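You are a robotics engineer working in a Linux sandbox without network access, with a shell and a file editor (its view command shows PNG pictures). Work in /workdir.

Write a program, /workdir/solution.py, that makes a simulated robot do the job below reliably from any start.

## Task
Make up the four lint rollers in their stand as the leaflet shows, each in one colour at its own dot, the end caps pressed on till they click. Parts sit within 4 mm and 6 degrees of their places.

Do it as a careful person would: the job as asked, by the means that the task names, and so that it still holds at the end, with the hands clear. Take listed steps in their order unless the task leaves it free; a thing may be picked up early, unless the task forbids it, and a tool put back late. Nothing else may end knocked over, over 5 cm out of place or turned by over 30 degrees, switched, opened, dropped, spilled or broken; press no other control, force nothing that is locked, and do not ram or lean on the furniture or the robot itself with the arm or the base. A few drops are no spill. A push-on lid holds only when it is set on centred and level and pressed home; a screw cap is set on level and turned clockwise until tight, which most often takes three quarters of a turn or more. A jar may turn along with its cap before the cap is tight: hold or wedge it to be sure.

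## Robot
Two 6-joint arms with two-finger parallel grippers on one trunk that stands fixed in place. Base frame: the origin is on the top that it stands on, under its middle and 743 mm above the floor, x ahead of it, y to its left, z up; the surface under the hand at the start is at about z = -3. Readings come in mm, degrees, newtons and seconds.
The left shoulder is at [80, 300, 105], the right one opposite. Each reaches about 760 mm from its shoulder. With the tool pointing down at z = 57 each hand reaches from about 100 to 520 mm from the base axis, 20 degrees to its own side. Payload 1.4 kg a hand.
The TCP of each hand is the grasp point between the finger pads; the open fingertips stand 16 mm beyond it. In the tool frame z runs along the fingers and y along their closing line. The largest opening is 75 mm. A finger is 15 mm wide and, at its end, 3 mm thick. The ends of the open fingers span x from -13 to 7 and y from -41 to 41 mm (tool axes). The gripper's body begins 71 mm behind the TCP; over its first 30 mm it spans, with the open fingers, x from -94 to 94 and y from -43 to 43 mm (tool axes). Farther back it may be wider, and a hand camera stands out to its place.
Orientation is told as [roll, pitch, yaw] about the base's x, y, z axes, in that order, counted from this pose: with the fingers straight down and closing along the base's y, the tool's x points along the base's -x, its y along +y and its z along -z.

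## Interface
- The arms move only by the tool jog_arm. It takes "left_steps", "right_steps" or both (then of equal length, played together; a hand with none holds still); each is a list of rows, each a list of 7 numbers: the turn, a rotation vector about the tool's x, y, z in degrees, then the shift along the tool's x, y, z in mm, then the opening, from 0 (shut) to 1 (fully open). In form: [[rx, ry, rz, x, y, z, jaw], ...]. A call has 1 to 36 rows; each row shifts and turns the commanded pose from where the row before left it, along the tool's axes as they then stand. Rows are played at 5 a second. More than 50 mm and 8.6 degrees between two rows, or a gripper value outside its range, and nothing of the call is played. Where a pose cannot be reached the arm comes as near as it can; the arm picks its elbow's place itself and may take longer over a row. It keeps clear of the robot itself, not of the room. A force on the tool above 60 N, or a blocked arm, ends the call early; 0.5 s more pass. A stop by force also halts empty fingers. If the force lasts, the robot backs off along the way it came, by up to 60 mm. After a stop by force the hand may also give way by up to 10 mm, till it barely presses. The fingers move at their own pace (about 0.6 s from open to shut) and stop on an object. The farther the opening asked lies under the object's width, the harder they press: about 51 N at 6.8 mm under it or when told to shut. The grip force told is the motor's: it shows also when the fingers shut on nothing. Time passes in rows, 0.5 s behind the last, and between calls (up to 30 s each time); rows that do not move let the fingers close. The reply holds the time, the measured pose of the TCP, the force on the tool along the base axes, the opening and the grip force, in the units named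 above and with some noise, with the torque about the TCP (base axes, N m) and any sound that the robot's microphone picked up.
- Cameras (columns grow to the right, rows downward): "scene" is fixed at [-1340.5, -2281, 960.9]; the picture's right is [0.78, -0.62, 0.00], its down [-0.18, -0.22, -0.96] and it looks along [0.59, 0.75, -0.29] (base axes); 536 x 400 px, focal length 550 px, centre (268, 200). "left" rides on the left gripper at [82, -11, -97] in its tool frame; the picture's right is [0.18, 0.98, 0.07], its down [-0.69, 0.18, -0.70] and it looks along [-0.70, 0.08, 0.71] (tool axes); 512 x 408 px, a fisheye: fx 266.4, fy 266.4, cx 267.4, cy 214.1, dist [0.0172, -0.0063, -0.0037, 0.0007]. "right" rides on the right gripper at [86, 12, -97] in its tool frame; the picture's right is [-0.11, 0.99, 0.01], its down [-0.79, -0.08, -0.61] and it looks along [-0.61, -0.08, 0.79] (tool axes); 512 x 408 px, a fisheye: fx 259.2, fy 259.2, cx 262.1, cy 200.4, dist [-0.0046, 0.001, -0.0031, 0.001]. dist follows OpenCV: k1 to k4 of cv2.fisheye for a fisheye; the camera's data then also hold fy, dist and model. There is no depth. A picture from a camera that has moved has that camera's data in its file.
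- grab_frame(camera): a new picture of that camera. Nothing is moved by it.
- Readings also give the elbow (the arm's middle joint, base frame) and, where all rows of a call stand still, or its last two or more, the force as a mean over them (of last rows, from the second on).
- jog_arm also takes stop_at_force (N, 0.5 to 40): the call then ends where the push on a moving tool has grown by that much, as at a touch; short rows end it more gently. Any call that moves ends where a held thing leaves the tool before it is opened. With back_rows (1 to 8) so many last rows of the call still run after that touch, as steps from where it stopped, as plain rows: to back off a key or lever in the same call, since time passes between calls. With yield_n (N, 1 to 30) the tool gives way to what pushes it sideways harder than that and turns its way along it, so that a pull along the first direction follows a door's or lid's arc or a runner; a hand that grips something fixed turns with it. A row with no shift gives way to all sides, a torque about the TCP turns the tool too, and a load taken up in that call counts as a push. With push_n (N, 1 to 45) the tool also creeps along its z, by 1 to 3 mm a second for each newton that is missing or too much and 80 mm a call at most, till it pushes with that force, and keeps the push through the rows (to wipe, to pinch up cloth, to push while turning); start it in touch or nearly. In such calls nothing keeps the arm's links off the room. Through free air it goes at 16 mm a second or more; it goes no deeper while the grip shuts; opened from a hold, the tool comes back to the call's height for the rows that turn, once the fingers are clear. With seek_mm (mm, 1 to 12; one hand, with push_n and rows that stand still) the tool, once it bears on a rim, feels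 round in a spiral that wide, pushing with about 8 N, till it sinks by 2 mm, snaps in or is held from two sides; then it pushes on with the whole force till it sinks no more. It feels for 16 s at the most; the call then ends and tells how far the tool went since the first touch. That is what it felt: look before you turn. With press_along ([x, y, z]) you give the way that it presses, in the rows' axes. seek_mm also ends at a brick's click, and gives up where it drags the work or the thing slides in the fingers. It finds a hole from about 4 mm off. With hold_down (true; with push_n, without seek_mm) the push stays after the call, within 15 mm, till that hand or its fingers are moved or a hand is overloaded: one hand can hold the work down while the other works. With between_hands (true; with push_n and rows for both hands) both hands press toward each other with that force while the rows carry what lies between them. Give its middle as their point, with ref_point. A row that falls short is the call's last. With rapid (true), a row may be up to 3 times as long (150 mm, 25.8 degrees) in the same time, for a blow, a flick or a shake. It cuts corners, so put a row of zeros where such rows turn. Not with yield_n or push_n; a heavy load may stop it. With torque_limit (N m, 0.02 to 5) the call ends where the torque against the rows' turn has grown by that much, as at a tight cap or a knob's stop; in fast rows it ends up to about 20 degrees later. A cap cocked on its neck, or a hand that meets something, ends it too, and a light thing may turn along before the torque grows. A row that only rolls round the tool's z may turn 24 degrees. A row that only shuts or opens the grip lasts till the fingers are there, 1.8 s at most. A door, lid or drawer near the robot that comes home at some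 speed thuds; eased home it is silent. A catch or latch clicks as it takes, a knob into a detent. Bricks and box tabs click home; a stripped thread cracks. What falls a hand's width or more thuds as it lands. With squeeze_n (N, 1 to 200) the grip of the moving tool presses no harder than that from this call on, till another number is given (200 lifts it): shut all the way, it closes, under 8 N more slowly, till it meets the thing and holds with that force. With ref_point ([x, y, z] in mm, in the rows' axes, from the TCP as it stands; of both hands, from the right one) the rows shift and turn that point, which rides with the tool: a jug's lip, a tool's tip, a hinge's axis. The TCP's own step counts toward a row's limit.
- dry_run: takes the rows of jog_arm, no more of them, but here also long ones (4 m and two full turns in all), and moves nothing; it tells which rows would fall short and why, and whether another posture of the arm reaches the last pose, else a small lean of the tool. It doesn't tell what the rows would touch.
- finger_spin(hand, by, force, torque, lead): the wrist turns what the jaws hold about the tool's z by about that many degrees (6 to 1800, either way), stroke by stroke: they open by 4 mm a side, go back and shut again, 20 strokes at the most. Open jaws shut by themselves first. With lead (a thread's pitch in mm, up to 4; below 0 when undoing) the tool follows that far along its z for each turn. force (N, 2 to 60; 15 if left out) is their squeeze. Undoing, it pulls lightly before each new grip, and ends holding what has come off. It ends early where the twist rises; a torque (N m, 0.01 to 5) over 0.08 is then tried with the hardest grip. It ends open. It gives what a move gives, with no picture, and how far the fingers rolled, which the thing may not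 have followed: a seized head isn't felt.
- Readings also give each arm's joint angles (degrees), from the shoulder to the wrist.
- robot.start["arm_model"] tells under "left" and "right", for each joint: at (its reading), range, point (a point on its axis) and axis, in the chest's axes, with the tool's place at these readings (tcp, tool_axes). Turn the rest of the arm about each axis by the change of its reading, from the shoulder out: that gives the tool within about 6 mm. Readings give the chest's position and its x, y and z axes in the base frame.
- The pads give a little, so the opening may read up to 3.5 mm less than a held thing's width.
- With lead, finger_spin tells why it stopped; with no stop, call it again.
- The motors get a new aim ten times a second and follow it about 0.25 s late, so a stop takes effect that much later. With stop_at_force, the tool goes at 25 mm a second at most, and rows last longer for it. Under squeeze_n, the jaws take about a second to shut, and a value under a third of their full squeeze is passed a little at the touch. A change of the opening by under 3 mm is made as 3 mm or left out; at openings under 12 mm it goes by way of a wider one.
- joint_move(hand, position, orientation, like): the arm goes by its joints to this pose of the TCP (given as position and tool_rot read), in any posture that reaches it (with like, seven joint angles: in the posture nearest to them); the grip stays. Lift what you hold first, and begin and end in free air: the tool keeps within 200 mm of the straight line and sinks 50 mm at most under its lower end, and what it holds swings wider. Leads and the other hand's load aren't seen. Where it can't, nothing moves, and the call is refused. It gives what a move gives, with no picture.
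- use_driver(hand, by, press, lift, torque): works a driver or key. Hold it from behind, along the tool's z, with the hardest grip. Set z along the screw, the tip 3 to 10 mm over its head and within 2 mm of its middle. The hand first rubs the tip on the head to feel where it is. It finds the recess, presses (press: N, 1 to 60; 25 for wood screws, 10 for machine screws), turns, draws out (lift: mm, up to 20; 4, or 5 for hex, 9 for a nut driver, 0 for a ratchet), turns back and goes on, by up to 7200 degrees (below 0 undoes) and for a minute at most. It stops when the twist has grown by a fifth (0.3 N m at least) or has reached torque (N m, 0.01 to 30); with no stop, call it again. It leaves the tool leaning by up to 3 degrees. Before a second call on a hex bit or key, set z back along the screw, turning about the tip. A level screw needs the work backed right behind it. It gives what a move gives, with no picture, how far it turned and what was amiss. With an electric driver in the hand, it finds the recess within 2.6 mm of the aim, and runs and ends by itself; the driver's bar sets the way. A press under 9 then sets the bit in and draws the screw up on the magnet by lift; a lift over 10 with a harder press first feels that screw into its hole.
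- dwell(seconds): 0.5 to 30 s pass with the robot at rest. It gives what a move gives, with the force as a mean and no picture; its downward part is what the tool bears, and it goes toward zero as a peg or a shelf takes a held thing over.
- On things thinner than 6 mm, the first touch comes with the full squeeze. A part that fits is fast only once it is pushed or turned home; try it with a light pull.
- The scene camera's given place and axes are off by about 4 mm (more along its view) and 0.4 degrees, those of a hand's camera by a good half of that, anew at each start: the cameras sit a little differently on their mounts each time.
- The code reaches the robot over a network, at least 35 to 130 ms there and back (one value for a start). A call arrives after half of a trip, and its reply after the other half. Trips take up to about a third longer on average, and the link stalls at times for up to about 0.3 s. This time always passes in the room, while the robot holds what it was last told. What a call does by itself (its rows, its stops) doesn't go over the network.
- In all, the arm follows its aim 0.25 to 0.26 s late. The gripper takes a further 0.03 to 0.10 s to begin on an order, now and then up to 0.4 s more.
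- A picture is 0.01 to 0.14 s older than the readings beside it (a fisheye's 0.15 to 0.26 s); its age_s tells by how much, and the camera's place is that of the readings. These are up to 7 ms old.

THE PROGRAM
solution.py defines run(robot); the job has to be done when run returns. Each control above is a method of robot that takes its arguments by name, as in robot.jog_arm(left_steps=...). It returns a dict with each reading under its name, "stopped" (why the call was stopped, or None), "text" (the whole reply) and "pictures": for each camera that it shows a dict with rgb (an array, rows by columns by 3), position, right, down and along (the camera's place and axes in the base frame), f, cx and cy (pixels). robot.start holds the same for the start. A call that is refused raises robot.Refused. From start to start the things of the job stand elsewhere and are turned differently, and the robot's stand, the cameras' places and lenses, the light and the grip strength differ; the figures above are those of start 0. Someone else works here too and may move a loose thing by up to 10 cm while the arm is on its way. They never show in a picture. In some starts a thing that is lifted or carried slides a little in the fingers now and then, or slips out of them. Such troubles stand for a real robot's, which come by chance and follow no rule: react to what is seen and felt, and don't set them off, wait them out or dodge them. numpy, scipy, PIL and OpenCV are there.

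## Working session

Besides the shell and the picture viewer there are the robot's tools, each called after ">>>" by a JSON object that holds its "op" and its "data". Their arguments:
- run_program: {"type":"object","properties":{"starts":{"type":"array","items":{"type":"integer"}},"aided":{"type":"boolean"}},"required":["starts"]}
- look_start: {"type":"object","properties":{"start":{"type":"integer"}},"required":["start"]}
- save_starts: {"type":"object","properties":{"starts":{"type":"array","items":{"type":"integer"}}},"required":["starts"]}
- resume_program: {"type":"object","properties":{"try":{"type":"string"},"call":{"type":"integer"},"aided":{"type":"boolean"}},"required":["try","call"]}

Start 0 reads:
t: 0.0
left_position: [398.1, 294.7, 113.8]
left_tool_rot: [-0.5, 0.6, 0.2]
left_contact_force: [-0.4, 0.0, -0.3]
left_moment: [-0.01, 0.0, 0.0]
left_opening: 75.1
left_gripper_force: 0.0
left_joint angles: [0.6, 25.2, 0.0, 76.3, 79.1, 89.5, 0.8]
left_elbow: [193.1, 299.1, 343.9]
right_position: [397.5, -294.2, 121.3]
right_tool_rot: [0.7, 1.3, -0.4]
right_contact_force: [0.1, 0.6, 0.1]
right_moment: [0.02, -0.02, -0.01]
right_opening: 75.1
right_gripper_force: 0.0
right_joint angles: [0.5, 26.0, 0.0, 73.6, 81.7, 89.3, 0.9]
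right_elbow: [196.2, -299.2, 342.1]
chest position: [0.0, -0.1, 104.9]
chest axes: [[1.0, 0.0, 0.0], [0.0, 1.0, 0.0], [0.0, 0.0, 1.0]]
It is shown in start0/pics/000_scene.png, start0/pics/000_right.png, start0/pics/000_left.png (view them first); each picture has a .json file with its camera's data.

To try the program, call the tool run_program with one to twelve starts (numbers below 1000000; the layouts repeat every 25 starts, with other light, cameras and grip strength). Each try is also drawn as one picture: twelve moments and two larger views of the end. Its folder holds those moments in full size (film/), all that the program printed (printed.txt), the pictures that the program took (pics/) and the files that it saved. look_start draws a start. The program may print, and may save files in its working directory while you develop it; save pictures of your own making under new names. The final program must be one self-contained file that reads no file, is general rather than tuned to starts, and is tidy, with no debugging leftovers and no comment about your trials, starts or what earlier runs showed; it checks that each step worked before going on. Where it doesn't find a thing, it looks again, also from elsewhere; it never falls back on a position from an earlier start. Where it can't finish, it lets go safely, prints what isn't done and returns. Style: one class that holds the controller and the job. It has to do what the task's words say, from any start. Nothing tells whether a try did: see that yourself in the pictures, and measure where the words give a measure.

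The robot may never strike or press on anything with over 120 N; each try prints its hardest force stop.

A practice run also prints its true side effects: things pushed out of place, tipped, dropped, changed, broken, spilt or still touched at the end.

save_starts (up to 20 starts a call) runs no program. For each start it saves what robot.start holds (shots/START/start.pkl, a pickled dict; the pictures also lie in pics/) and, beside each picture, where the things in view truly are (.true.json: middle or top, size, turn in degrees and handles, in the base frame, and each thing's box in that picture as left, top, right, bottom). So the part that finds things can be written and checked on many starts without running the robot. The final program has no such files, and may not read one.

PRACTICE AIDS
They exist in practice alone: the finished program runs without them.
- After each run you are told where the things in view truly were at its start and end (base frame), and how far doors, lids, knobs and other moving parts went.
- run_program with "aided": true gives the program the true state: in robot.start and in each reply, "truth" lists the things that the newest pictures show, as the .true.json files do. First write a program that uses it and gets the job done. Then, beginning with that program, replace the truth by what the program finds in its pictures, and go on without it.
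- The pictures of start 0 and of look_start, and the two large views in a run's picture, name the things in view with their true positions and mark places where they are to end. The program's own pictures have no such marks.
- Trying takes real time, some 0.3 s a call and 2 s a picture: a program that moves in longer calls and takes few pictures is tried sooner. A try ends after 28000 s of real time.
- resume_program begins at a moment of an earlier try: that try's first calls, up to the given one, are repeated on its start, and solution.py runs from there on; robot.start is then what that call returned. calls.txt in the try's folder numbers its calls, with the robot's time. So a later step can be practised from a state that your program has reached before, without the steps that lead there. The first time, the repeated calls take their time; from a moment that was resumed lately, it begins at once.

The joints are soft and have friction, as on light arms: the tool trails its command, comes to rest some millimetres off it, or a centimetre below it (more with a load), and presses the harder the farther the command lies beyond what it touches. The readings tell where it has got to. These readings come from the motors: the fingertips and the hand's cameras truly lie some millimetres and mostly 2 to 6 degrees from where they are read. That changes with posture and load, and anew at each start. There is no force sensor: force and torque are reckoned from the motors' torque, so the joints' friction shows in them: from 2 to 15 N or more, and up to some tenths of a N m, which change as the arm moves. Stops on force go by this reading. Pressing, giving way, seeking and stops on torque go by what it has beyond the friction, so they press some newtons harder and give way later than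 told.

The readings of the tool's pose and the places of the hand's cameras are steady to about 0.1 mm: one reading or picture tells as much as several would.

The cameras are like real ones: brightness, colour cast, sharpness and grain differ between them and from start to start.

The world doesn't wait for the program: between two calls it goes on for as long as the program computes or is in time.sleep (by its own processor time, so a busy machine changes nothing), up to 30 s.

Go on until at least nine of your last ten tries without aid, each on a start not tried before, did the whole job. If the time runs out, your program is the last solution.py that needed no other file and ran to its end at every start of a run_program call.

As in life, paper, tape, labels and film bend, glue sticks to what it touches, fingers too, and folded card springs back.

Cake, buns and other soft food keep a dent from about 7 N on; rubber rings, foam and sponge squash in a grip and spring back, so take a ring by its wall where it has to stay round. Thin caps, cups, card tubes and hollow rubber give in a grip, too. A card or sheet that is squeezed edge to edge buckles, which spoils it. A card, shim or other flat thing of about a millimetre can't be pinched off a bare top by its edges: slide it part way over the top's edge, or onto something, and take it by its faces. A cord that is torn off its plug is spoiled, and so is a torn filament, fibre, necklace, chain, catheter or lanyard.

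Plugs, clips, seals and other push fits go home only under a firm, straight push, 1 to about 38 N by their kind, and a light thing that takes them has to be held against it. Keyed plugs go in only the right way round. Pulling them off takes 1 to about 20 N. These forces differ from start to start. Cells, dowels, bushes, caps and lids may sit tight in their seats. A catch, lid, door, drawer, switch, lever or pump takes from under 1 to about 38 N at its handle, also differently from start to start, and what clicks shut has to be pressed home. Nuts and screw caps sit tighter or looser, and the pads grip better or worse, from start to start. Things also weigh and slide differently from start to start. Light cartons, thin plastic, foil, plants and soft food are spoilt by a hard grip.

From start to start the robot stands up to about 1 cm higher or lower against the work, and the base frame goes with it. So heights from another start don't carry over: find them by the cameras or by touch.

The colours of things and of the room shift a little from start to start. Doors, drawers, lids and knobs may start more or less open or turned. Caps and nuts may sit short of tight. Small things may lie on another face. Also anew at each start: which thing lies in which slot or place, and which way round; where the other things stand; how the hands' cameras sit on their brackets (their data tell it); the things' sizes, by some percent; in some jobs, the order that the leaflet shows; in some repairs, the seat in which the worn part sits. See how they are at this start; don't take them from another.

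```bash
cd /workdir && ls -laR . | head -50 && for f in start0/pics/*.json; do echo $f; cat $f; echo; done; nproc; free -g; python3 -V
```

```text
.:
total 16
drwxr-xr-x  4 agent agent 4096 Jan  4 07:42 .
drwxr-xr-x 22 root  root  4096 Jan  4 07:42 ..
drwxr-xr-x  2 agent agent 4096 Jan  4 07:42 pics
drwxr-xr-x  3 agent agent 4096 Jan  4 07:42 start0

./pics:
total 8
drwxr-xr-x 2 agent agent 4096 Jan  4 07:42 .
drwxr-xr-x 4 agent agent 4096 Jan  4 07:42 ..

./start0:
total 12
drwxr-xr-x 3 agent agent 4096 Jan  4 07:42 .
drwxr-xr-x 4 agent agent 4096 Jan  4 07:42 ..
drwxr-xr-x 2 agent agent 4096 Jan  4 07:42 pics

./start0/pics:
total 900
drwxr-xr-x 2 agent agent   4096 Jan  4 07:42 .
drwxr-xr-x 3 agent agent   4096 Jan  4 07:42 ..
-rw-r--r-- 1 agent agent    271 Jan  1  1970 000_left.json
-rw-r--r-- 1 agent agent 254035 Jan  1  1970 000_left.png
-rw-r--r-- 1 agent agent    272 Jan  1  1970 000_right.json
-rw-r--r-- 1 agent agent 315803 Jan  1  1970 000_right.png
-rw-r--r-- 1 agent agent    198 Jan  1  1970 000_scene.json
-rw-r--r-- 1 agent agent 321538 Jan  1  1970 000_scene.png
start0/pics/000_left.json
{"position": [316.3, 282.5, 211.3], "right": [-0.1872, 0.9795, -0.0739], "down": [0.6992, 0.1857, 0.6904], "along": [0.69, 0.0775, -0.7197], "f": 266.4, "cx": 267.4, "cy": 214.1, "fy": 266.4, "dist": [0.0172, -0.0063, -0.0037, 0.0007], "model": "fisheye", "age_s": 0.235}
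start0/pics/000_right.json
{"position": [314.1, -282.7, 221.2], "right": [0.1131, 0.9936, -0.0009], "down": [0.7989, -0.0904, 0.5946], "along": [0.5907, -0.0679, -0.8041], "f": 259.2, "cx": 262.1, "cy": 200.4, "fy": 259.2, "dist": [-0.0046, 0.001, -0.0031, 0.001], "model": "fisheye", "age_s": 0.23}
start0/pics/000_scene.json
{"position": [-1340.5, -2281.0, 960.9], "right": [0.7849, -0.6196, 0.0], "down": [-0.1772, -0.2245, -0.9582], "along": [0.5937, 0.7522, -0.286], "f": 549.5, "cx": 268.0, "cy": 200.0, "age_s": 0.024}
2
               total        used        free      shared  buff/cache   available
Mem:               3           0           3           0           0           3
Swap:              0           0           0
Python 3.13.15
```

View /workdir/start0/pics/000_scene.png

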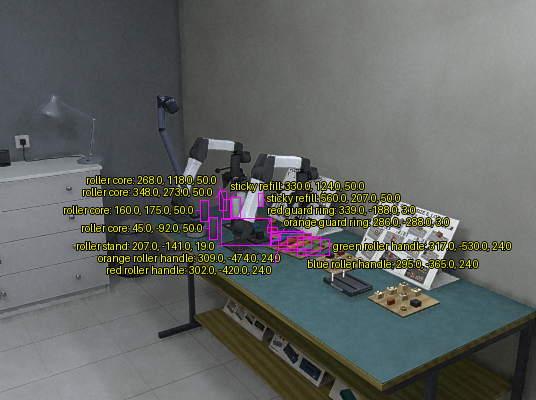

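View /workdir/start0/pics/000_right.png

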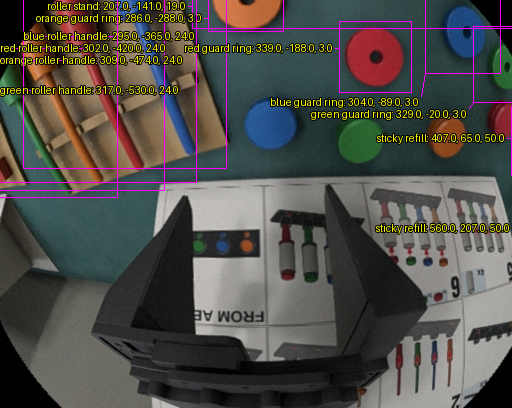

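View /workdir/start0/pics/000_left.png

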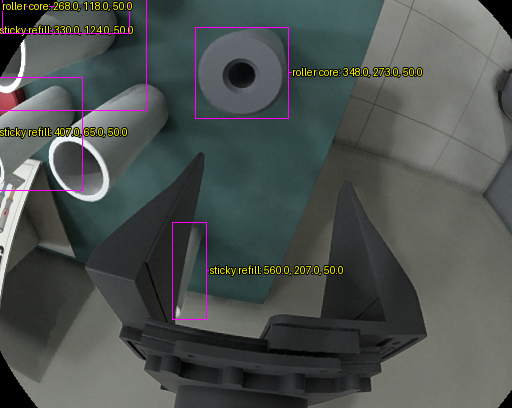

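>>> {"op": "save_starts", "data": {"starts": [0,1,2,3,4,5,6,7,8,9,10,11,12,13,14,15,16,17,18,19]}}

```text
shots/0: start.pkl, pics/000_scene.true.json, pics/000_right.true.json, pics/000_left.true.json
shots/1: start.pkl, pics/000_scene.true.json, pics/000_right.true.json, pics/000_left.true.json
shots/2: start.pkl, pics/000_scene.true.json, pics/000_right.true.json, pics/000_left.true.json
start 3: the simulator could not run this start; take another
shots/4: start.pkl, pics/000_scene.true.json, pics/000_right.true.json, pics/000_left.true.json
shots/5: start.pkl, pics/000_scene.true.json, pics/000_right.true.json, pics/000_left.true.json
shots/6: start.pkl, pics/000_scene.true.json, pics/000_right.true.json, pics/000_left.true.json
shots/7: start.pkl, pics/000_scene.true.json, pics/000_right.true.json, pics/000_left.true.json
shots/8: start.pkl, pics/000_scene.true.json, pics/000_right.true.json, pics/000_left.true.json
shots/9: start.pkl, pics/000_scene.true.json, pics/000_right.true.json, pics/000_left.true.json
shots/10: start.pkl, pics/000_scene.true.json, pics/000_right.true.json, pics/000_left.true.json
shots/11: start.pkl, pics/000_scene.true.json, pics/000_right.true.json, pics/000_left.true.json
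shots/12: start.pkl, pics/000_scene.true.json, pics/000_right.true.json, pics/000_left.true.json
shots/13: start.pkl, pics/000_scene.true.json, pics/000_right.true.json, pics/000_left.true.json
shots/14: start.pkl, pics/000_scene.true.json, pics/000_right.true.json, pics/000_left.true.json
shots/15: start.pkl, pics/000_scene.true.json, pics/000_right.true.json, pics/000_left.true.json
shots/16: start.pkl, pics/000_scene.true.json, pics/000_right.true.json, pics/000_left.true.json
shots/17: start.pkl, pics/000_scene.true.json, pics/000_right.true.json, pics/000_left.true.json
shots/18: start.pkl, pics/000_scene.true.json, pics/000_right.true.json, pics/000_left.true.json
shots/19: start.pkl, pics/000_scene.true.json, pics/000_right.true.json, pics/000_left.true.json
```

```bash
cd /workdir && ls -R shots/0; ls pics | head; for f in shots/0/pics/*.true.json; do echo $f; cat $f; echo; done
```

```text
shots/0:
pics
start.pkl

shots/0/pics:
000_left.json
000_left.png
000_left.true.json
000_right.json
000_right.png
000_right.true.json
000_scene.json
000_scene.png
000_scene.true.json
shots/0/pics/000_left.true.json
{"time_s": 0.0, "things": [{"name": "roller stand", "centre": [207.0, -141.0, 19.0], "size": [335.0, 95.0, 43.0], "yaw": -95.0, "tilt": 0, "foot_top_z": [-3.0, 41.0]}, {"name": "orange roller handle", "centre": [309.0, -474.0, 24.0], "size": [29.0, 29.0, 221.0], "yaw": -83.0, "tilt": 90, "foot_top_z": [8.0, 39.0]}, {"name": "orange guard ring", "centre": [286.0, -288.0, 3.0], "size": [52.0, 52.0, 11.0], "yaw": -103.0, "tilt": 0, "foot_top_z": [-3.0, 8.0]}, {"name": "roller core", "centre": [160.0, 175.0, 50.0], "size": [39.0, 39.0, 105.0], "yaw": -33.0, "tilt": 0, "foot_top_z": [-3.0, 103.0]}, {"name": "sticky refill", "centre": [407.0, 65.0, 50.0], "size": [50.0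, 50.0, 106.0], "yaw": -91.0, "tilt": 0, "foot_top_z": [-3.0, 103.0], "box": [-34, 77, 82, 190]}, {"name": "blue roller handle", "centre": [295.0, -365.0, 24.0], "size": [29.0, 29.0, 221.0], "yaw": -83.0, "tilt": 90, "foot_top_z": [8.0, 39.0]}, {"name": "blue guard ring", "centre": [304.0, -89.0, 3.0], "size": [52.0, 52.0, 11.0], "yaw": -88.0, "tilt": 0, "foot_top_z": [-3.0, 8.0]}, {"name": "roller core", "centre": [45.0, -92.0, 50.0], "size": [39.0, 39.0, 105.0], "yaw": -146.0, "tilt": 0, "foot_top_z": [-3.0, 103.0]}, {"name": "sticky refill", "centre": [330.0, 124.0, 50.0], "size": [50.0, 50.0, 106.0], "yaw": -27.0, "tilt": 0, "foot_top_z": [-3.0, 103.0], "box": [-24, -46, 146, 110]}, {"name": "green roller handle", "centre": [317.0, -530.0, 24.0], "size": [29.0, 29.0, 221.0], "yaw": -82.0, "tilt": 90, "foot_top_z": [8.0, 39.0]}, {"name": "green guard ring", "centre": [329.0, -20.0, 3.0], "size": [52.0, 52.0, 11.0], "yaw": -76.0, "tilt": 0, "foot_top_z": [-3.0, 8.0]}, {"name": "roller core", "centre": [348.0, 273.0, 50.0], "size": [39.0, 39.0, 105.0], "yaw": -107.0, "tilt": 0, "foot_top_z": [-3.0, 103.0], "box": [195, 27, 288, 118]}, {"name": "sticky refill", "centre": [560.0, 207.0, 50.0], "size": [50.0, 50.0, 106.0], "yaw": 123.0, "tilt": 0, "foot_top_z": [-3.0, 103.0], "box": [172, 222, 206, 319]}, {"name": "red roller handle", "centre": [302.0, -420.0, 24.0], "size": [29.0, 29.0, 221.0], "yaw": -83.0, "tilt": 90, "foot_top_z": [8.0, 39.0]}, {"name": "red guard ring", "centre": [339.0, -188.0, 3.0], "size": [52.0, 52.0, 11.0], "yaw": 18.0, "tilt": 0, "foot_top_z": [-3.0, 8.0]}, {"name": "roller core", "centre": [268.0, 118.0, 50.0], "size": [39.0, 39.0, 105.0], "yaw": -21.0, "tilt": 0, "foot_top_z": [-3.0, 103.0], "box": [2, -68, 129, 33]}]}
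shots/0/pics/000_right.true.json
{"time_s": 0.0, "things": [{"name": "roller stand", "centre": [207.0, -141.0, 19.0], "size": [335.0, 95.0, 43.0], "yaw": -95.0, "tilt": 0, "foot_top_z": [-3.0, 41.0], "box": [192, -88, 518, 28]}, {"name": "orange roller handle", "centre": [309.0, -474.0, 24.0], "size": [29.0, 29.0, 221.0], "yaw": -83.0, "tilt": 90, "foot_top_z": [8.0, 39.0], "box": [-29, -69, 164, 190]}, {"name": "orange guard ring", "centre": [286.0, -288.0, 3.0], "size": [52.0, 52.0, 11.0], "yaw": -103.0, "tilt": 0, "foot_top_z": [-3.0, 8.0], "box": [208, -32, 283, 31]}, {"name": "roller core", "centre": [160.0, 175.0, 50.0], "size": [39.0, 39.0, 105.0], "yaw": -33.0, "tilt": 0, "foot_top_z": [-3.0, 103.0]}, {"name": "sticky refill", "centre": [407.0, 65.0, 50.0], "size": [50.0, 50.0, 106.0], "yaw": -91.0, "tilt": 0, "foot_top_z": [-3.0, 103.0], "box": [511, 106, 553, 175]}, {"name": "blue roller handle", "centre": [295.0, -365.0, 24.0], "size": [29.0, 29.0, 221.0], "yaw": -83.0, "tilt": 90, "foot_top_z": [8.0, 39.0], "box": [23, -90, 226, 168]}, {"name": "blue guard ring", "centre": [304.0, -89.0, 3.0], "size": [52.0, 52.0, 11.0], "yaw": -88.0, "tilt": 0, "foot_top_z": [-3.0, 8.0], "box": [425, -11, 500, 73]}, {"name": "roller core", "centre": [45.0, -92.0, 50.0], "size": [39.0, 39.0, 105.0], "yaw": -146.0, "tilt": 0, "foot_top_z": [-3.0, 103.0]}, {"name": "sticky refill", "centre": [330.0, 124.0, 50.0], "size": [50.0, 50.0, 106.0], "yaw": -27.0, "tilt": 0, "foot_top_z": [-3.0, 103.0]}, {"name": "green roller handle", "centre": [317.0, -530.0, 24.0], "size": [29.0, 29.0, 221.0], "yaw": -82.0, "tilt": 90, "foot_top_z": [8.0, 39.0], "box": [-30, -19, 117, 197]}, {"name": "green guard ring", "centre": [329.0, -20.0, 3.0], "size": [52.0, 52.0, 11.0], "yaw": -76.0, "tilt":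 0, "foot_top_z": [-3.0, 8.0], "box": [473, 26, 531, 102]}, {"name": "roller core", "centre": [348.0, 273.0, 50.0], "size": [39.0, 39.0, 105.0], "yaw": -107.0, "tilt": 0, "foot_top_z": [-3.0, 103.0]}, {"name": "sticky refill", "centre": [560.0, 207.0, 50.0], "size": [50.0, 50.0, 106.0], "yaw": 123.0, "tilt": 0, "foot_top_z": [-3.0, 103.0], "box": [525, 197, 554, 255]}, {"name": "red roller handle", "centre": [302.0, -420.0, 24.0], "size": [29.0, 29.0, 221.0], "yaw": -83.0, "tilt": 90, "foot_top_z": [8.0, 39.0], "box": [-21, -86, 196, 182]}, {"name": "red guard ring", "centre": [339.0, -188.0, 3.0], "size": [52.0, 52.0, 11.0], "yaw": 18.0, "tilt": 0, "foot_top_z": [-3.0, 8.0], "box": [339, 21, 411, 92]}, {"name": "roller core", "centre": [268.0, 118.0, 50.0], "size": [39.0, 39.0, 105.0], "yaw": -21.0, "tilt": 0, "foot_top_z": [-3.0, 103.0]}]}
shots/0/pics/000_scene.true.json
{"time_s": 0.0, "things": [{"name": "roller stand", "centre": [207.0, -141.0, 19.0], "size": [335.0, 95.0, 43.0], "yaw": -95.0, "tilt": 0, "foot_top_z": [-3.0, 41.0], "box": [221, 218, 271, 245]}, {"name": "orange roller handle", "centre": [309.0, -474.0, 24.0], "size": [29.0, 29.0, 221.0], "yaw": -83.0, "tilt": 90, "foot_top_z": [8.0, 39.0], "box": [287, 236, 320, 251]}, {"name": "orange guard ring", "centre": [286.0, -288.0, 3.0], "size": [52.0, 52.0, 11.0], "yaw": -103.0, "tilt": 0, "foot_top_z": [-3.0, 8.0], "box": [270, 234, 280, 240]}, {"name": "roller core", "centre": [160.0, 175.0, 50.0], "size": [39.0, 39.0, 105.0], "yaw": -33.0, "tilt": 0, "foot_top_z": [-3.0, 103.0], "box": [200, 200, 208, 221]}, {"name": "sticky refill", "centre": [407.0, 65.0, 50.0], "size": [50.0, 50.0, 106.0], "yaw": -91.0, "tilt": 0, "foot_top_z": [-3.0, 103.0]}, {"name": "blue roller handle", "centre": [295.0, -365.0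, 24.0], "size": [29.0, 29.0, 221.0], "yaw": -83.0, "tilt": 90, "foot_top_z": [8.0, 39.0], "box": [270, 231, 303, 245]}, {"name": "blue guard ring", "centre": [304.0, -89.0, 3.0], "size": [52.0, 52.0, 11.0], "yaw": -88.0, "tilt": 0, "foot_top_z": [-3.0, 8.0]}, {"name": "roller core", "centre": [45.0, -92.0, 50.0], "size": [39.0, 39.0, 105.0], "yaw": -146.0, "tilt": 0, "foot_top_z": [-3.0, 103.0], "box": [209, 217, 217, 239]}, {"name": "sticky refill", "centre": [330.0, 124.0, 50.0], "size": [50.0, 50.0, 106.0], "yaw": -27.0, "tilt": 0, "foot_top_z": [-3.0, 103.0], "box": [231, 197, 240, 217]}, {"name": "green roller handle", "centre": [317.0, -530.0, 24.0], "size": [29.0, 29.0, 221.0], "yaw": -82.0, "tilt": 90, "foot_top_z": [8.0, 39.0], "box": [297, 239, 329, 255]}, {"name": "green guard ring", "centre": [329.0, -20.0, 3.0], "size": [52.0, 52.0, 11.0], "yaw": -76.0, "tilt": 0, "foot_top_z": [-3.0, 8.0]}, {"name": "roller core", "centre": [348.0, 273.0, 50.0], "size": [39.0, 39.0, 105.0], "yaw": -107.0, "tilt": 0, "foot_top_z": [-3.0, 103.0], "box": [219, 191, 226, 210]}, {"name": "sticky refill", "centre": [560.0, 207.0, 50.0], "size": [50.0, 50.0, 106.0], "yaw": 123.0, "tilt": 0, "foot_top_z": [-3.0, 103.0], "box": [258, 193, 263, 206]}, {"name": "red roller handle", "centre": [302.0, -420.0, 24.0], "size": [29.0, 29.0, 221.0], "yaw": -83.0, "tilt": 90, "foot_top_z": [8.0, 39.0], "box": [278, 233, 311, 248]}, {"name": "red guard ring", "centre": [339.0, -188.0, 3.0], "size": [52.0, 52.0, 11.0], "yaw": 18.0, "tilt": 0, "foot_top_z": [-3.0, 8.0], "box": [267, 227, 277, 232]}, {"name": "roller core", "centre": [268.0, 118.0, 50.0], "size": [39.0, 39.0, 105.0], "yaw": -21.0, "tilt": 0, "foot_top_z": [-3.0, 103.0], "box": [223, 199, 230, 219]}]}
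```

```bash
cd /workdir && python3 -c "
import pickle,json
s=pickle.load(open('shots/0/start.pkl','rb'))
for k,v in s.items():
    if k=='pictures':
        for c,p in v.items():
            print(c,{a:(b.shape if hasattr(b,'shape') and a=='rgb' else b) for a,b in p.items()})
    else: print(k,':',v)
"
python3 -c "
import json,glob
for i in range(20):
    try: t=json.load(open(f'/workdir/shots/{i}/pics/000_scene.true.json'))
    except: continue
    print('---',i)
    if i<6:
      for x in t['things']: print('  ',x['name'],x['centre'],x['size'],x['yaw'],x['tilt'],x['foot_top_z'],{k:v for k,v in x.items() if k not in('name','centre','size','yaw','tilt','foot_top_z','box')})
"; pip list 2>/dev/null
```

```text
stopped : None
text : t: 0.0
left_position: [398.1, 294.7, 113.8]
left_tool_rot: [-0.5, 0.6, 0.2]
left_contact_force: [-0.4, 0.0, -0.3]
left_moment: [-0.01, 0.0, 0.0]
left_opening: 75.1
left_gripper_force: 0.0
left_joint angles: [0.6, 25.2, 0.0, 76.3, 79.1, 89.5, 0.8]
left_elbow: [193.1, 299.1, 343.9]
right_position: [397.5, -294.2, 121.3]
right_tool_rot: [0.7, 1.3, -0.4]
right_contact_force: [0.1, 0.6, 0.1]
right_moment: [0.02, -0.02, -0.01]
right_opening: 75.1
right_gripper_force: 0.0
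right_joint angles: [0.5, 26.0, 0.0, 73.6, 81.7, 89.3, 0.9]
right_elbow: [196.2, -299.2, 342.1]
chest position: [0.0, -0.1, 104.9]
chest axes: [[1.0, 0.0, 0.0], [0.0, 1.0, 0.0], [0.0, 0.0, 1.0]]
t : 0.0
left_position : [398.1, 294.7, 113.8]
left_tool_rot : [-0.5, 0.6, 0.2]
left_contact_force : [-0.4, 0.0, -0.3]
left_moment : [-0.01, 0.0, 0.0]
left_opening : 75.1
left_gripper_force : 0.0
left_joint angles : [0.6, 25.2, 0.0, 76.3, 79.1, 89.5, 0.8]
left_elbow : [193.1, 299.1, 343.9]
right_position : [397.5, -294.2, 121.3]
right_tool_rot : [0.7, 1.3, -0.4]
right_contact_force : [0.1, 0.6, 0.1]
right_moment : [0.02, -0.02, -0.01]
right_opening : 75.1
right_gripper_force : 0.0
right_joint angles : [0.5, 26.0, 0.0, 73.6, 81.7, 89.3, 0.9]
right_elbow : [196.2, -299.2, 342.1]
chest position : [0.0, -0.1, 104.9]
chest axes : [[1.0, 0.0, 0.0], [0.0, 1.0, 0.0], [0.0, 0.0, 1.0]]
scene {'position': array([-1340.5, -2281. ,   960.9]), 'right': array([ 0.7849, -0.6196,  0.    ]), 'down': array([-0.1772, -0.2245, -0.9582]), 'along': array([ 0.5937,  0.7522, -0.286 ]), 'f': 549.5, 'cx': 268.0, 'cy': 200.0, 'age_s': 0.024, 'rgb': (400, 536, 3)}
right {'position': array([ 314.1, -282.7,  221.2]), 'right': array([ 1.131e-01,  9.936e-01, -9.000e-04]), 'down': array([ 0.7989, -0.0904,  0.5946]), 'along': array([ 0.5907, -0.0679, -0.8041]), 'f': 259.2, 'cx': 262.1, 'cy': 200.4, 'fy': 259.2, 'dist': array([-0.0046,  0.001 , -0.0031,  0.001 ]), 'model': 'fisheye', 'age_s': 0.23, 'rgb': (408, 512, 3)}
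left {'position': array([316.3, 282.5, 211.3]), 'right': array([-0.1872,  0.9795, -0.0739]), 'down': array([0.6992, 0.1857, 0.6904]), 'along': array([ 0.69  ,  0.0775, -0.7197]), 'f': 266.4, 'cx': 267.4, 'cy': 214.1, 'fy': 266.4, 'dist': array([ 0.0172, -0.0063, -0.0037,  0.0007]), 'model': 'fisheye', 'age_s': 0.235, 'rgb': (408, 512, 3)}
arm_model : {'left': {'at': [0.56, 25.25, 0.0, 76.31, 79.05, 89.48, 0.79], 'range': [[-148.0, 173.0], [-88.0, 118.0], [0.0, 0.0], [2.0, 175.0], [-88.0, 88.0], [2.0, 178.0], [-118.0, 118.0]], 'point': [[60.0, 300.0, -40.9], [80.0, 299.8, 0.0], [80.0, 299.8, 0.0], [192.6, 298.7, 238.8], [444.6, 296.2, 248.5], [483.3, 295.9, 174.1], [443.5, 295.9, 139.2]], 'axis': [[0.0, 0.0, -1.0], [0.0098, 1.0, 0.0], [0.0, 0.0, 0.0], [0.0098, 1.0, 0.0], [0.0098, 1.0, 0.0], [0.9999, -0.0098, -0.0107], [0.0108, 0.009, 0.9999]], 'slides': [False, False, False, False, False, False, False], 'tcp': [398.1, 294.6, 8.7], 'tool_axes': [[-0.9999, -0.0041, 0.0109], [-0.0042, 1.0, -0.009], [-0.0108, -0.009, -0.9999]]}, 'right': {'at': [0.52, 25.98, 0.0, 73.65, 81.71, 89.26, 0.9], 'range': [[-148.0, 173.0], [-88.0, 118.0], [0.0, 0.0], [2.0, 175.0], [-88.0, 88.0], [2.0, 178.0], [-118.0, 118.0]], 'point': [[60.0, -300.0, -40.9], [80.0, -299.8, 0.0], [80.0, -299.8, 0.0], [195.6, -298.8, 237.4], [447.2, -296.5, 255.5], [485.0, -296.2, 180.6], [444.7, -296.1, 146.3]], 'axis': [[0.0, 0.0, 1.0], [-0.009, 1.0, 0.0], [0.0, 0.0, 0.0], [-0.009, 1.0, 0.0], [-0.009, 1.0, 0.0], [-0.9997, -0.009, 0.0233], [-0.0234, 0.0127, -0.9996]], 'slides': [False, False, False, False, False, False, False], 'tcp': [397.6, -294.1, 16.3], 'tool_axes': [[-0.9997, 0.0067, 0.0235], [0.007, 0.9999, 0.0125], [-0.0234, 0.0127, -0.9996]]}}
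--- 0
   roller stand [207.0, -141.0, 19.0] [335.0, 95.0, 43.0] -95.0 0 [-3.0, 41.0] {}
   orange roller handle [309.0, -474.0, 24.0] [29.0, 29.0, 221.0] -83.0 90 [8.0, 39.0] {}
   orange guard ring [286.0, -288.0, 3.0] [52.0, 52.0, 11.0] -103.0 0 [-3.0, 8.0] {}
   roller core [160.0, 175.0, 50.0] [39.0, 39.0, 105.0] -33.0 0 [-3.0, 103.0] {}
   sticky refill [407.0, 65.0, 50.0] [50.0, 50.0, 106.0] -91.0 0 [-3.0, 103.0] {}
   blue roller handle [295.0, -365.0, 24.0] [29.0, 29.0, 221.0] -83.0 90 [8.0, 39.0] {}
   blue guard ring [304.0, -89.0, 3.0] [52.0, 52.0, 11.0] -88.0 0 [-3.0, 8.0] {}
   roller core [45.0, -92.0, 50.0] [39.0, 39.0, 105.0] -146.0 0 [-3.0, 103.0] {}
   sticky refill [330.0, 124.0, 50.0] [50.0, 50.0, 106.0] -27.0 0 [-3.0, 103.0] {}
   green roller handle [317.0, -530.0, 24.0] [29.0, 29.0, 221.0] -82.0 90 [8.0, 39.0] {}
   green guard ring [329.0, -20.0, 3.0] [52.0, 52.0, 11.0] -76.0 0 [-3.0, 8.0] {}
   roller core [348.0, 273.0, 50.0] [39.0, 39.0, 105.0] -107.0 0 [-3.0, 103.0] {}
   sticky refill [560.0, 207.0, 50.0] [50.0, 50.0, 106.0] 123.0 0 [-3.0, 103.0] {}
   red roller handle [302.0, -420.0, 24.0] [29.0, 29.0, 221.0] -83.0 90 [8.0, 39.0] {}
   red guard ring [339.0, -188.0, 3.0] [52.0, 52.0, 11.0] 18.0 0 [-3.0, 8.0] {}
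   roller core [268.0, 118.0, 50.0] [39.0, 39.0, 105.0] -21.0 0 [-3.0, 103.0] {}
--- 1
   roller stand [211.0, -31.0, 20.0] [334.0, 95.0, 43.0] 89.0 0 [-1.0, 42.0] {}
   orange roller handle [286.0, -417.0, 25.0] [29.0, 29.0, 220.0] -92.0 90 [9.0, 40.0] {}
   orange guard ring [316.0, -201.0, 4.0] [52.0, 52.0, 11.0] -111.0 0 [-1.0, 9.0] {}
   roller core [529.0, 203.0, 51.0] [39.0, 39.0, 105.0] 5.0 0 [-1.0, 104.0] {}
   sticky refill [341.0, 130.0, 51.0] [50.0, 50.0, 106.0] 90.0 0 [-1.0, 104.0] {}
   blue roller handle [291.0, -307.0, 25.0] [29.0, 29.0, 220.0] -92.0 90 [9.0, 40.0] {}
   blue guard ring [363.0, -31.0, 4.0] [52.0, 52.0, 11.0] -93.0 0 [-1.0, 9.0] {}
   roller core [150.0, 241.0, 51.0] [39.0, 39.0, 105.0] -60.0 0 [-1.0, 104.0] {}
   sticky refill [277.0, 287.0, 51.0] [50.0, 50.0, 106.0] 62.0 0 [-1.0, 104.0] {}
   green roller handle [283.0, -470.0, 25.0] [29.0, 29.0, 220.0] -92.0 90 [9.0, 40.0] {}
   green guard ring [339.0, 53.0, 4.0] [52.0, 52.0, 11.0] -103.0 0 [-1.0, 9.0] {}
   roller core [322.0, 214.0, 51.0] [39.0, 39.0, 105.0] -91.0 0 [-1.0, 104.0] {}
   sticky refill [391.0, 368.0, 51.0] [50.0, 50.0, 106.0] -40.0 0 [-1.0, 104.0] {}
   red roller handle [288.0, -362.0, 25.0] [29.0, 29.0, 220.0] -92.0 90 [9.0, 40.0] {}
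   red guard ring [343.0, -118.0, 4.0] [52.0, 52.0, 11.0] -30.0 0 [-1.0, 9.0] {}
   roller core [109.0, -55.0, 51.0] [39.0, 39.0, 105.0] 135.0 0 [-1.0, 104.0] {}
--- 2
   roller stand [275.0, -114.0, 20.0] [331.0, 94.0, 43.0] -90.0 0 [-1.0, 42.0] {}
   orange roller handle [353.0, -448.0, 25.0] [28.0, 28.0, 219.0] -88.0 90 [9.0, 40.0] {}
   orange guard ring [374.0, -225.0, 4.0] [51.0, 51.0, 10.0] -131.0 0 [-1.0, 9.0] {}
   roller core [343.0, 268.0, 51.0] [39.0, 39.0, 104.0] 156.0 0 [-1.0, 103.0] {}
   sticky refill [391.0, 21.0, 51.0] [49.0, 49.0, 105.0] -76.0 0 [-1.0, 103.0] {}
   blue roller handle [349.0, -340.0, 25.0] [28.0, 28.0, 219.0] -87.0 90 [9.0, 40.0] {}
   blue guard ring [376.0, -59.0, 4.0] [51.0, 51.0, 10.0] -91.0 0 [-1.0, 9.0] {}
   roller core [229.0, 131.0, 51.0] [39.0, 39.0, 104.0] 161.0 0 [-1.0, 103.0] {}
   sticky refill [204.0, 229.0, 51.0] [49.0, 49.0, 105.0] 93.0 0 [-1.0, 103.0] {}
   green roller handle [356.0, -503.0, 25.0] [28.0, 28.0, 219.0] -87.0 90 [9.0, 40.0] {}
   green guard ring [390.0, 126.0, 4.0] [51.0, 51.0, 10.0] -176.0 0 [-1.0, 9.0] {}
   roller core [407.0, 190.0, 51.0] [39.0, 39.0, 104.0] -82.0 0 [-1.0, 103.0] {}
   sticky refill [490.0, 188.0, 51.0] [49.0, 49.0, 105.0] 61.0 0 [-1.0, 103.0] {}
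   red roller handle [351.0, -393.0, 25.0] [28.0, 28.0, 219.0] -88.0 90 [9.0, 40.0] {}
   red guard ring [392.0, -145.0, 4.0] [51.0, 51.0, 10.0] -97.0 0 [-1.0, 9.0] {}
   roller core [270.0, 200.0, 51.0] [39.0, 39.0, 104.0] 175.0 0 [-1.0, 103.0] {}
--- 4
   roller stand [279.0, -98.0, 17.0] [313.0, 89.0, 41.0] -93.0 0 [-3.0, 37.0] {}
   orange roller handle [345.0, -414.0, 22.0] [27.0, 27.0, 207.0] -89.0 90 [7.0, 36.0] {}
   orange guard ring [362.0, -228.0, 2.0] [48.0, 48.0, 10.0] -94.0 0 [-3.0, 7.0] {}
   roller core [418.0, 96.0, 46.0] [36.0, 36.0, 98.0] -6.0 0 [-3.0, 95.0] {}
   sticky refill [84.0, 81.0, 46.0] [46.0, 46.0, 99.0] -43.0 0 [-3.0, 96.0] {}
   blue roller handle [342.0, -312.0, 22.0] [27.0, 27.0, 207.0] -88.0 90 [7.0, 36.0] {}
   blue guard ring [130.0, -48.0, 2.0] [48.0, 48.0, 10.0] 93.0 0 [-3.0, 7.0] {}
   roller core [347.0, 289.0, 46.0] [36.0, 36.0, 98.0] -72.0 0 [-3.0, 95.0] {}
   sticky refill [121.0, 185.0, 46.0] [46.0, 46.0, 99.0] 134.0 0 [-3.0, 96.0] {}
   green roller handle [343.0, -475.0, 22.0] [27.0, 27.0, 207.0] -95.0 90 [7.0, 36.0] {}
   green guard ring [223.0, 155.0, 2.0] [48.0, 48.0, 10.0] 165.0 0 [-3.0, 7.0] {}
   roller core [676.0, 122.0, 46.0] [36.0, 36.0, 98.0] -134.0 0 [-3.0, 95.0] {}
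   sticky refill [503.0, 159.0, 46.0] [46.0, 46.0, 99.0] 79.0 0 [-3.0, 96.0] {}
   red roller handle [343.0, -364.0, 22.0] [27.0, 27.0, 207.0] -89.0 90 [7.0, 36.0] {}
   red guard ring [391.0, -58.0, 2.0] [48.0, 48.0, 10.0] -129.0 0 [-3.0, 7.0] {}
   roller core [314.0, 221.0, 46.0] [36.0, 36.0, 98.0] -59.0 0 [-3.0, 95.0] {}
--- 5
   roller stand [260.0, -114.0, 15.0] [300.0, 86.0, 39.0] -90.0 0 [-4.0, 35.0] {}
   orange roller handle [274.0, -436.0, 20.0] [26.0, 26.0, 198.0] -98.0 90 [5.0, 34.0] {}
   orange guard ring [355.0, -211.0, 1.0] [47.0, 47.0, 10.0] 30.0 0 [-4.0, 5.0] {}
   roller core [306.0, 292.0, 43.0] [35.0, 35.0, 95.0] 123.0 0 [-4.0, 90.0] {}
   sticky refill [584.0, 199.0, 43.0] [45.0, 45.0, 95.0] -175.0 0 [-4.0, 91.0] {}
   blue roller handle [288.0, -340.0, 20.0] [26.0, 26.0, 198.0] -98.0 90 [5.0, 34.0] {}
   blue guard ring [377.0, -58.0, 1.0] [47.0, 47.0, 10.0] -132.0 0 [-4.0, 5.0] {}
   roller core [439.0, 339.0, 43.0] [35.0, 35.0, 95.0] -80.0 0 [-4.0, 90.0] {}
   sticky refill [385.0, 239.0, 43.0] [45.0, 45.0, 95.0] 39.0 0 [-4.0, 91.0] {}
   green roller handle [267.0, -487.0, 20.0] [26.0, 26.0, 198.0] -98.0 90 [5.0, 34.0] {}
   green guard ring [485.0, 255.0, 1.0] [47.0, 47.0, 10.0] 164.0 0 [-4.0, 5.0] {}
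   roller core [133.0, 2.0, 43.0] [35.0, 35.0, 95.0] -151.0 0 [-4.0, 90.0] {}
   sticky refill [445.0, 132.0, 43.0] [45.0, 45.0, 95.0] -17.0 0 [-4.0, 91.0] {}
   red roller handle [281.0, -388.0, 20.0] [26.0, 26.0, 198.0] -98.0 90 [5.0, 34.0] {}
   red guard ring [381.0, -140.0, 1.0] [47.0, 47.0, 10.0] -87.0 0 [-4.0, 5.0] {}
   roller core [196.0, 123.0, 43.0] [35.0, 35.0, 95.0] -22.0 0 [-4.0, 90.0] {}
--- 6
--- 7
--- 8
--- 9
--- 10
--- 11
--- 12
--- 13
--- 14
--- 15
--- 16
--- 17
--- 18
--- 19
```

```bash
cd /workdir && mkdir -p tmp && cat > mont.py <<'E'
import sys,cv2,numpy as np
def mont(files,out,cols=3,scale=1.0):
    ims=[cv2.imread(f) if isinstance(f,str) else f for f in files]
    ims=[cv2.resize(i,None,fx=scale,fy=scale,interpolation=cv2.INTER_CUBIC if scale>1 else cv2.INTER_AREA) for i in ims]
    h=max(i.shape[0] for i in ims);w=max(i.shape[1] for i in ims)
    rows=(len(ims)+cols-1)//cols
    M=np.zeros((rows*h,cols*w,3),np.uint8)
    for k,i in enumerate(ims):
        r,c=divmod(k,cols);M[r*h:r*h+i.shape[0],c*w:c*w+i.shape[1]]=i
    cv2.imwrite(out,M)
if __name__=='__main__':
    mont(sys.argv[4:],sys.argv[1],int(sys.argv[2]),float(sys.argv[3]))
E
python3 mont.py tmp/a.png 3 1 shots/{0,1,2}/pics/000_{scene,right,left}.png
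```

```text
(no output)
```

View /workdir/tmp/a.png

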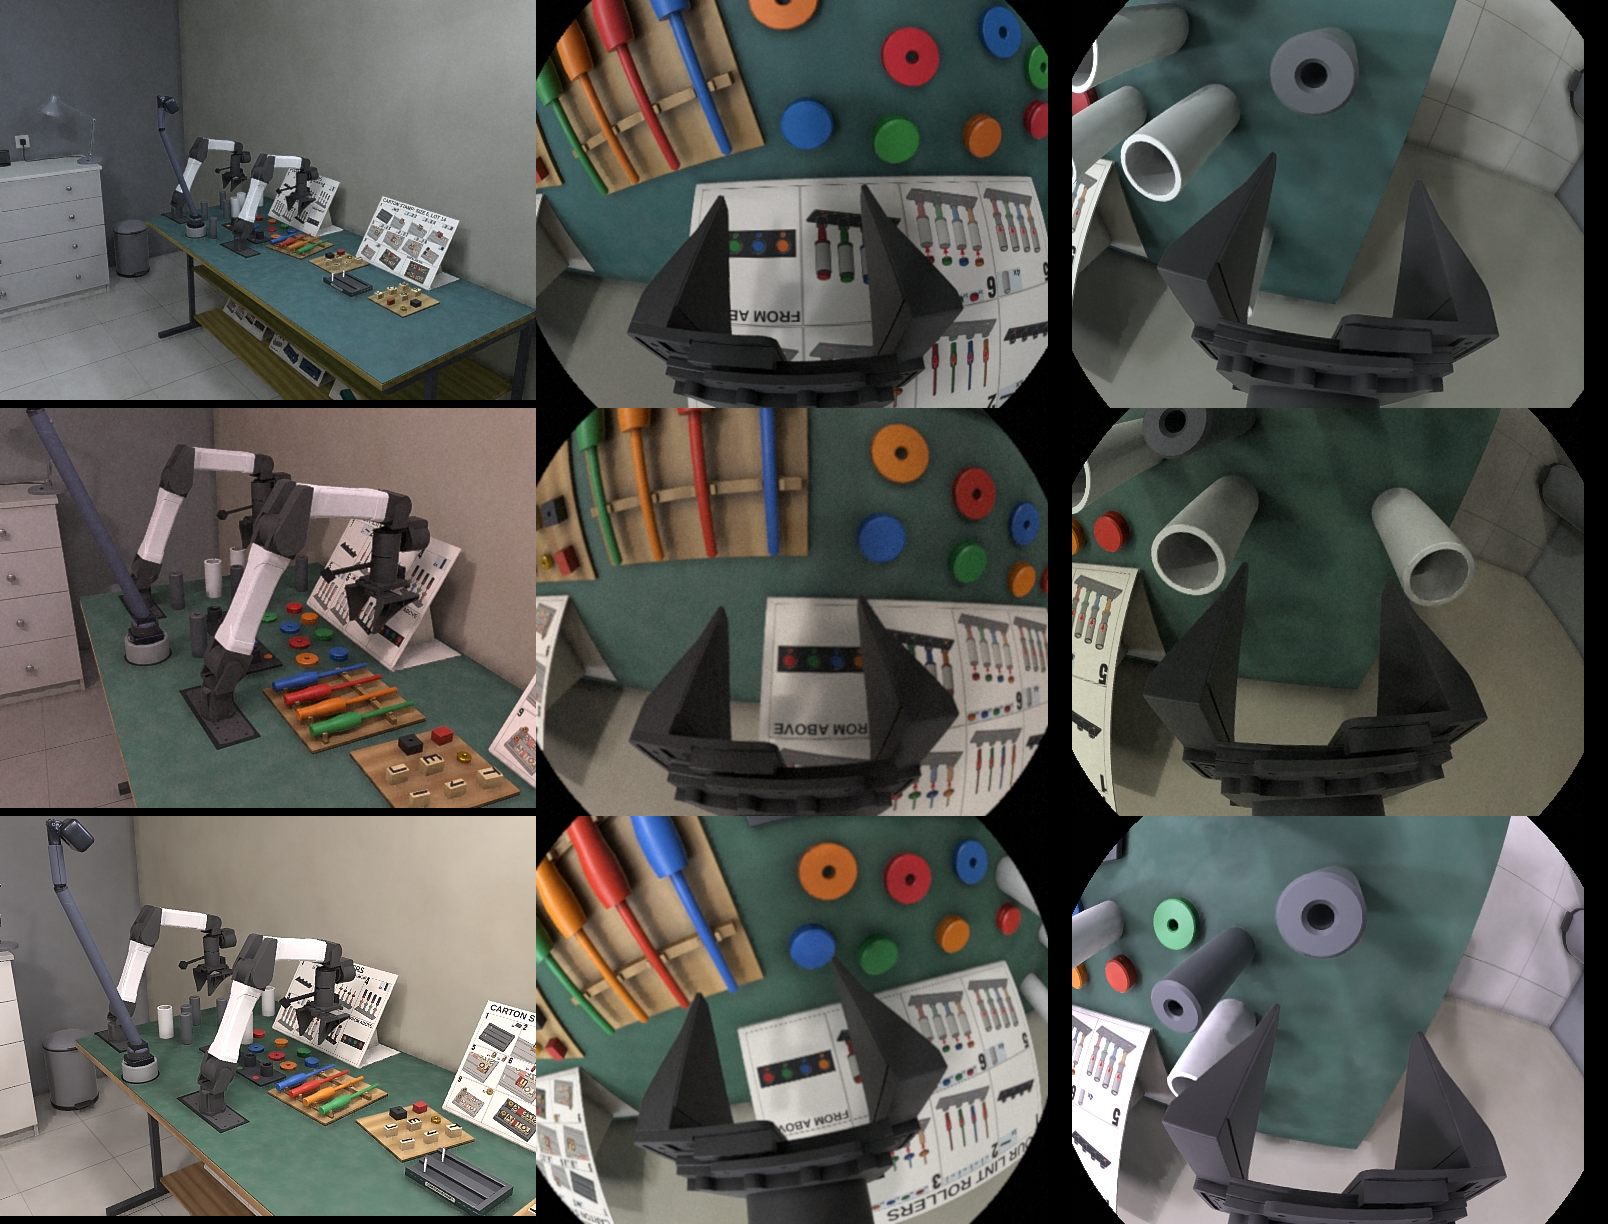

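```bash
cd /workdir && python3 mont.py tmp/a.png 4 0.9 shots/{4,5,6,7,8,9,10,11,12,13,14,15}/pics/000_scene.png; python3 -c "import matplotlib; print(matplotlib.__version__)"; python3 -c "import cv2,scipy,numpy; print(cv2.__version__,scipy.__version__,numpy.__version__)"; which gcc g++ cc; python3 -c "import mujoco"; python3 -c "import torch"; python3 -c "import numba"
cat > lay.py <<'E'
import json,cv2,numpy as np,sys
from mont import mont
ims=[]
col={'red':(0,0,255),'green':(0,200,0),'blue':(255,80,0),'orange':(0,140,255)}
for i in map(int,sys.argv[1:]):
    try: t=json.load(open(f'/workdir/shots/{i}/pics/000_scene.true.json'))
    except: continue
    s=0.3
    im=np.full((260,400,3),255,np.uint8)
    P=lambda x,y:(int(190-y*s),int(230-x*s))
    cv2.putText(im,str(i),(5,20),0,0.7,(0,0,0),2)
    for y in(300,-300): cv2.circle(im,P(60,y),10,(0,0,0),2)
    cv2.circle(im,P(0,0),2,(0,0,0),2)
    cv2.rectangle(im,(0,0),(399,259),(0,0,0))
    for x in t['things']:
        n=x['name'];c=x['centre']
        if 'stand' in n:
            a=np.radians(x['yaw']);u=np.array([np.cos(a),np.sin(a)])*x['size'][0]/2;v=np.array([-np.sin(a),np.cos(a)])*x['size'][1]/2
            pts=[P(*(c[:2]+p*u+q*v)) for p,q in((1,1),(1,-1),(-1,-1),(-1,1))]
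            cv2.polylines(im,[np.array(pts)],True,(0,0,0))
        elif 'handle' in n:
            a=np.radians(x['yaw']+90);u=np.array([np.cos(a),np.sin(a)])*x['size'][2]/2
            cv2.line(im,P(*(c[:2]+u)),P(*(c[:2]-u)),col[n.split()[0]],4)
        elif 'ring' in n: cv2.circle(im,P(*c[:2]),int(x['size'][0]/2*s),col[n.split()[0]],-1)
        elif 'core' in n: cv2.circle(im,P(*c[:2]),int(x['size'][0]/2*s),(90,90,90),-1)
        else: cv2.circle(im,P(*c[:2]),int(x['size'][0]/2*s),(160,160,160),2)
    ims.append(im)
mont(ims,'tmp/b.png',4,1)
E
python3 lay.py $(seq 0 19)
```

```text
4.12.0 1.16.1 2.3.5Traceback (most recent call last):
  File "<string>", line 1, in <module>
    import matplotlib; print(matplotlib.__version__)
    ^^^^^^^^^^^^^^^^^
ModuleNotFoundError: No module named 'matplotlib'
which: no gcc in (/usr/local/sbin:/usr/local/bin:/usr/sbin:/usr/bin:/sbin:/bin)
which: no g++ in (/usr/local/sbin:/usr/local/bin:/usr/sbin:/usr/bin:/sbin:/bin)
which: no cc in (/usr/local/sbin:/usr/local/bin:/usr/sbin:/usr/bin:/sbin:/bin)
Traceback (most recent call last):
  File "<string>", line 1, in <module>
    import torch
ModuleNotFoundError: No module named 'torch'
Traceback (most recent call last):
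  File "<string>", line 1, in <module>
    import numba
ModuleNotFoundError: No module named 'numba'
```

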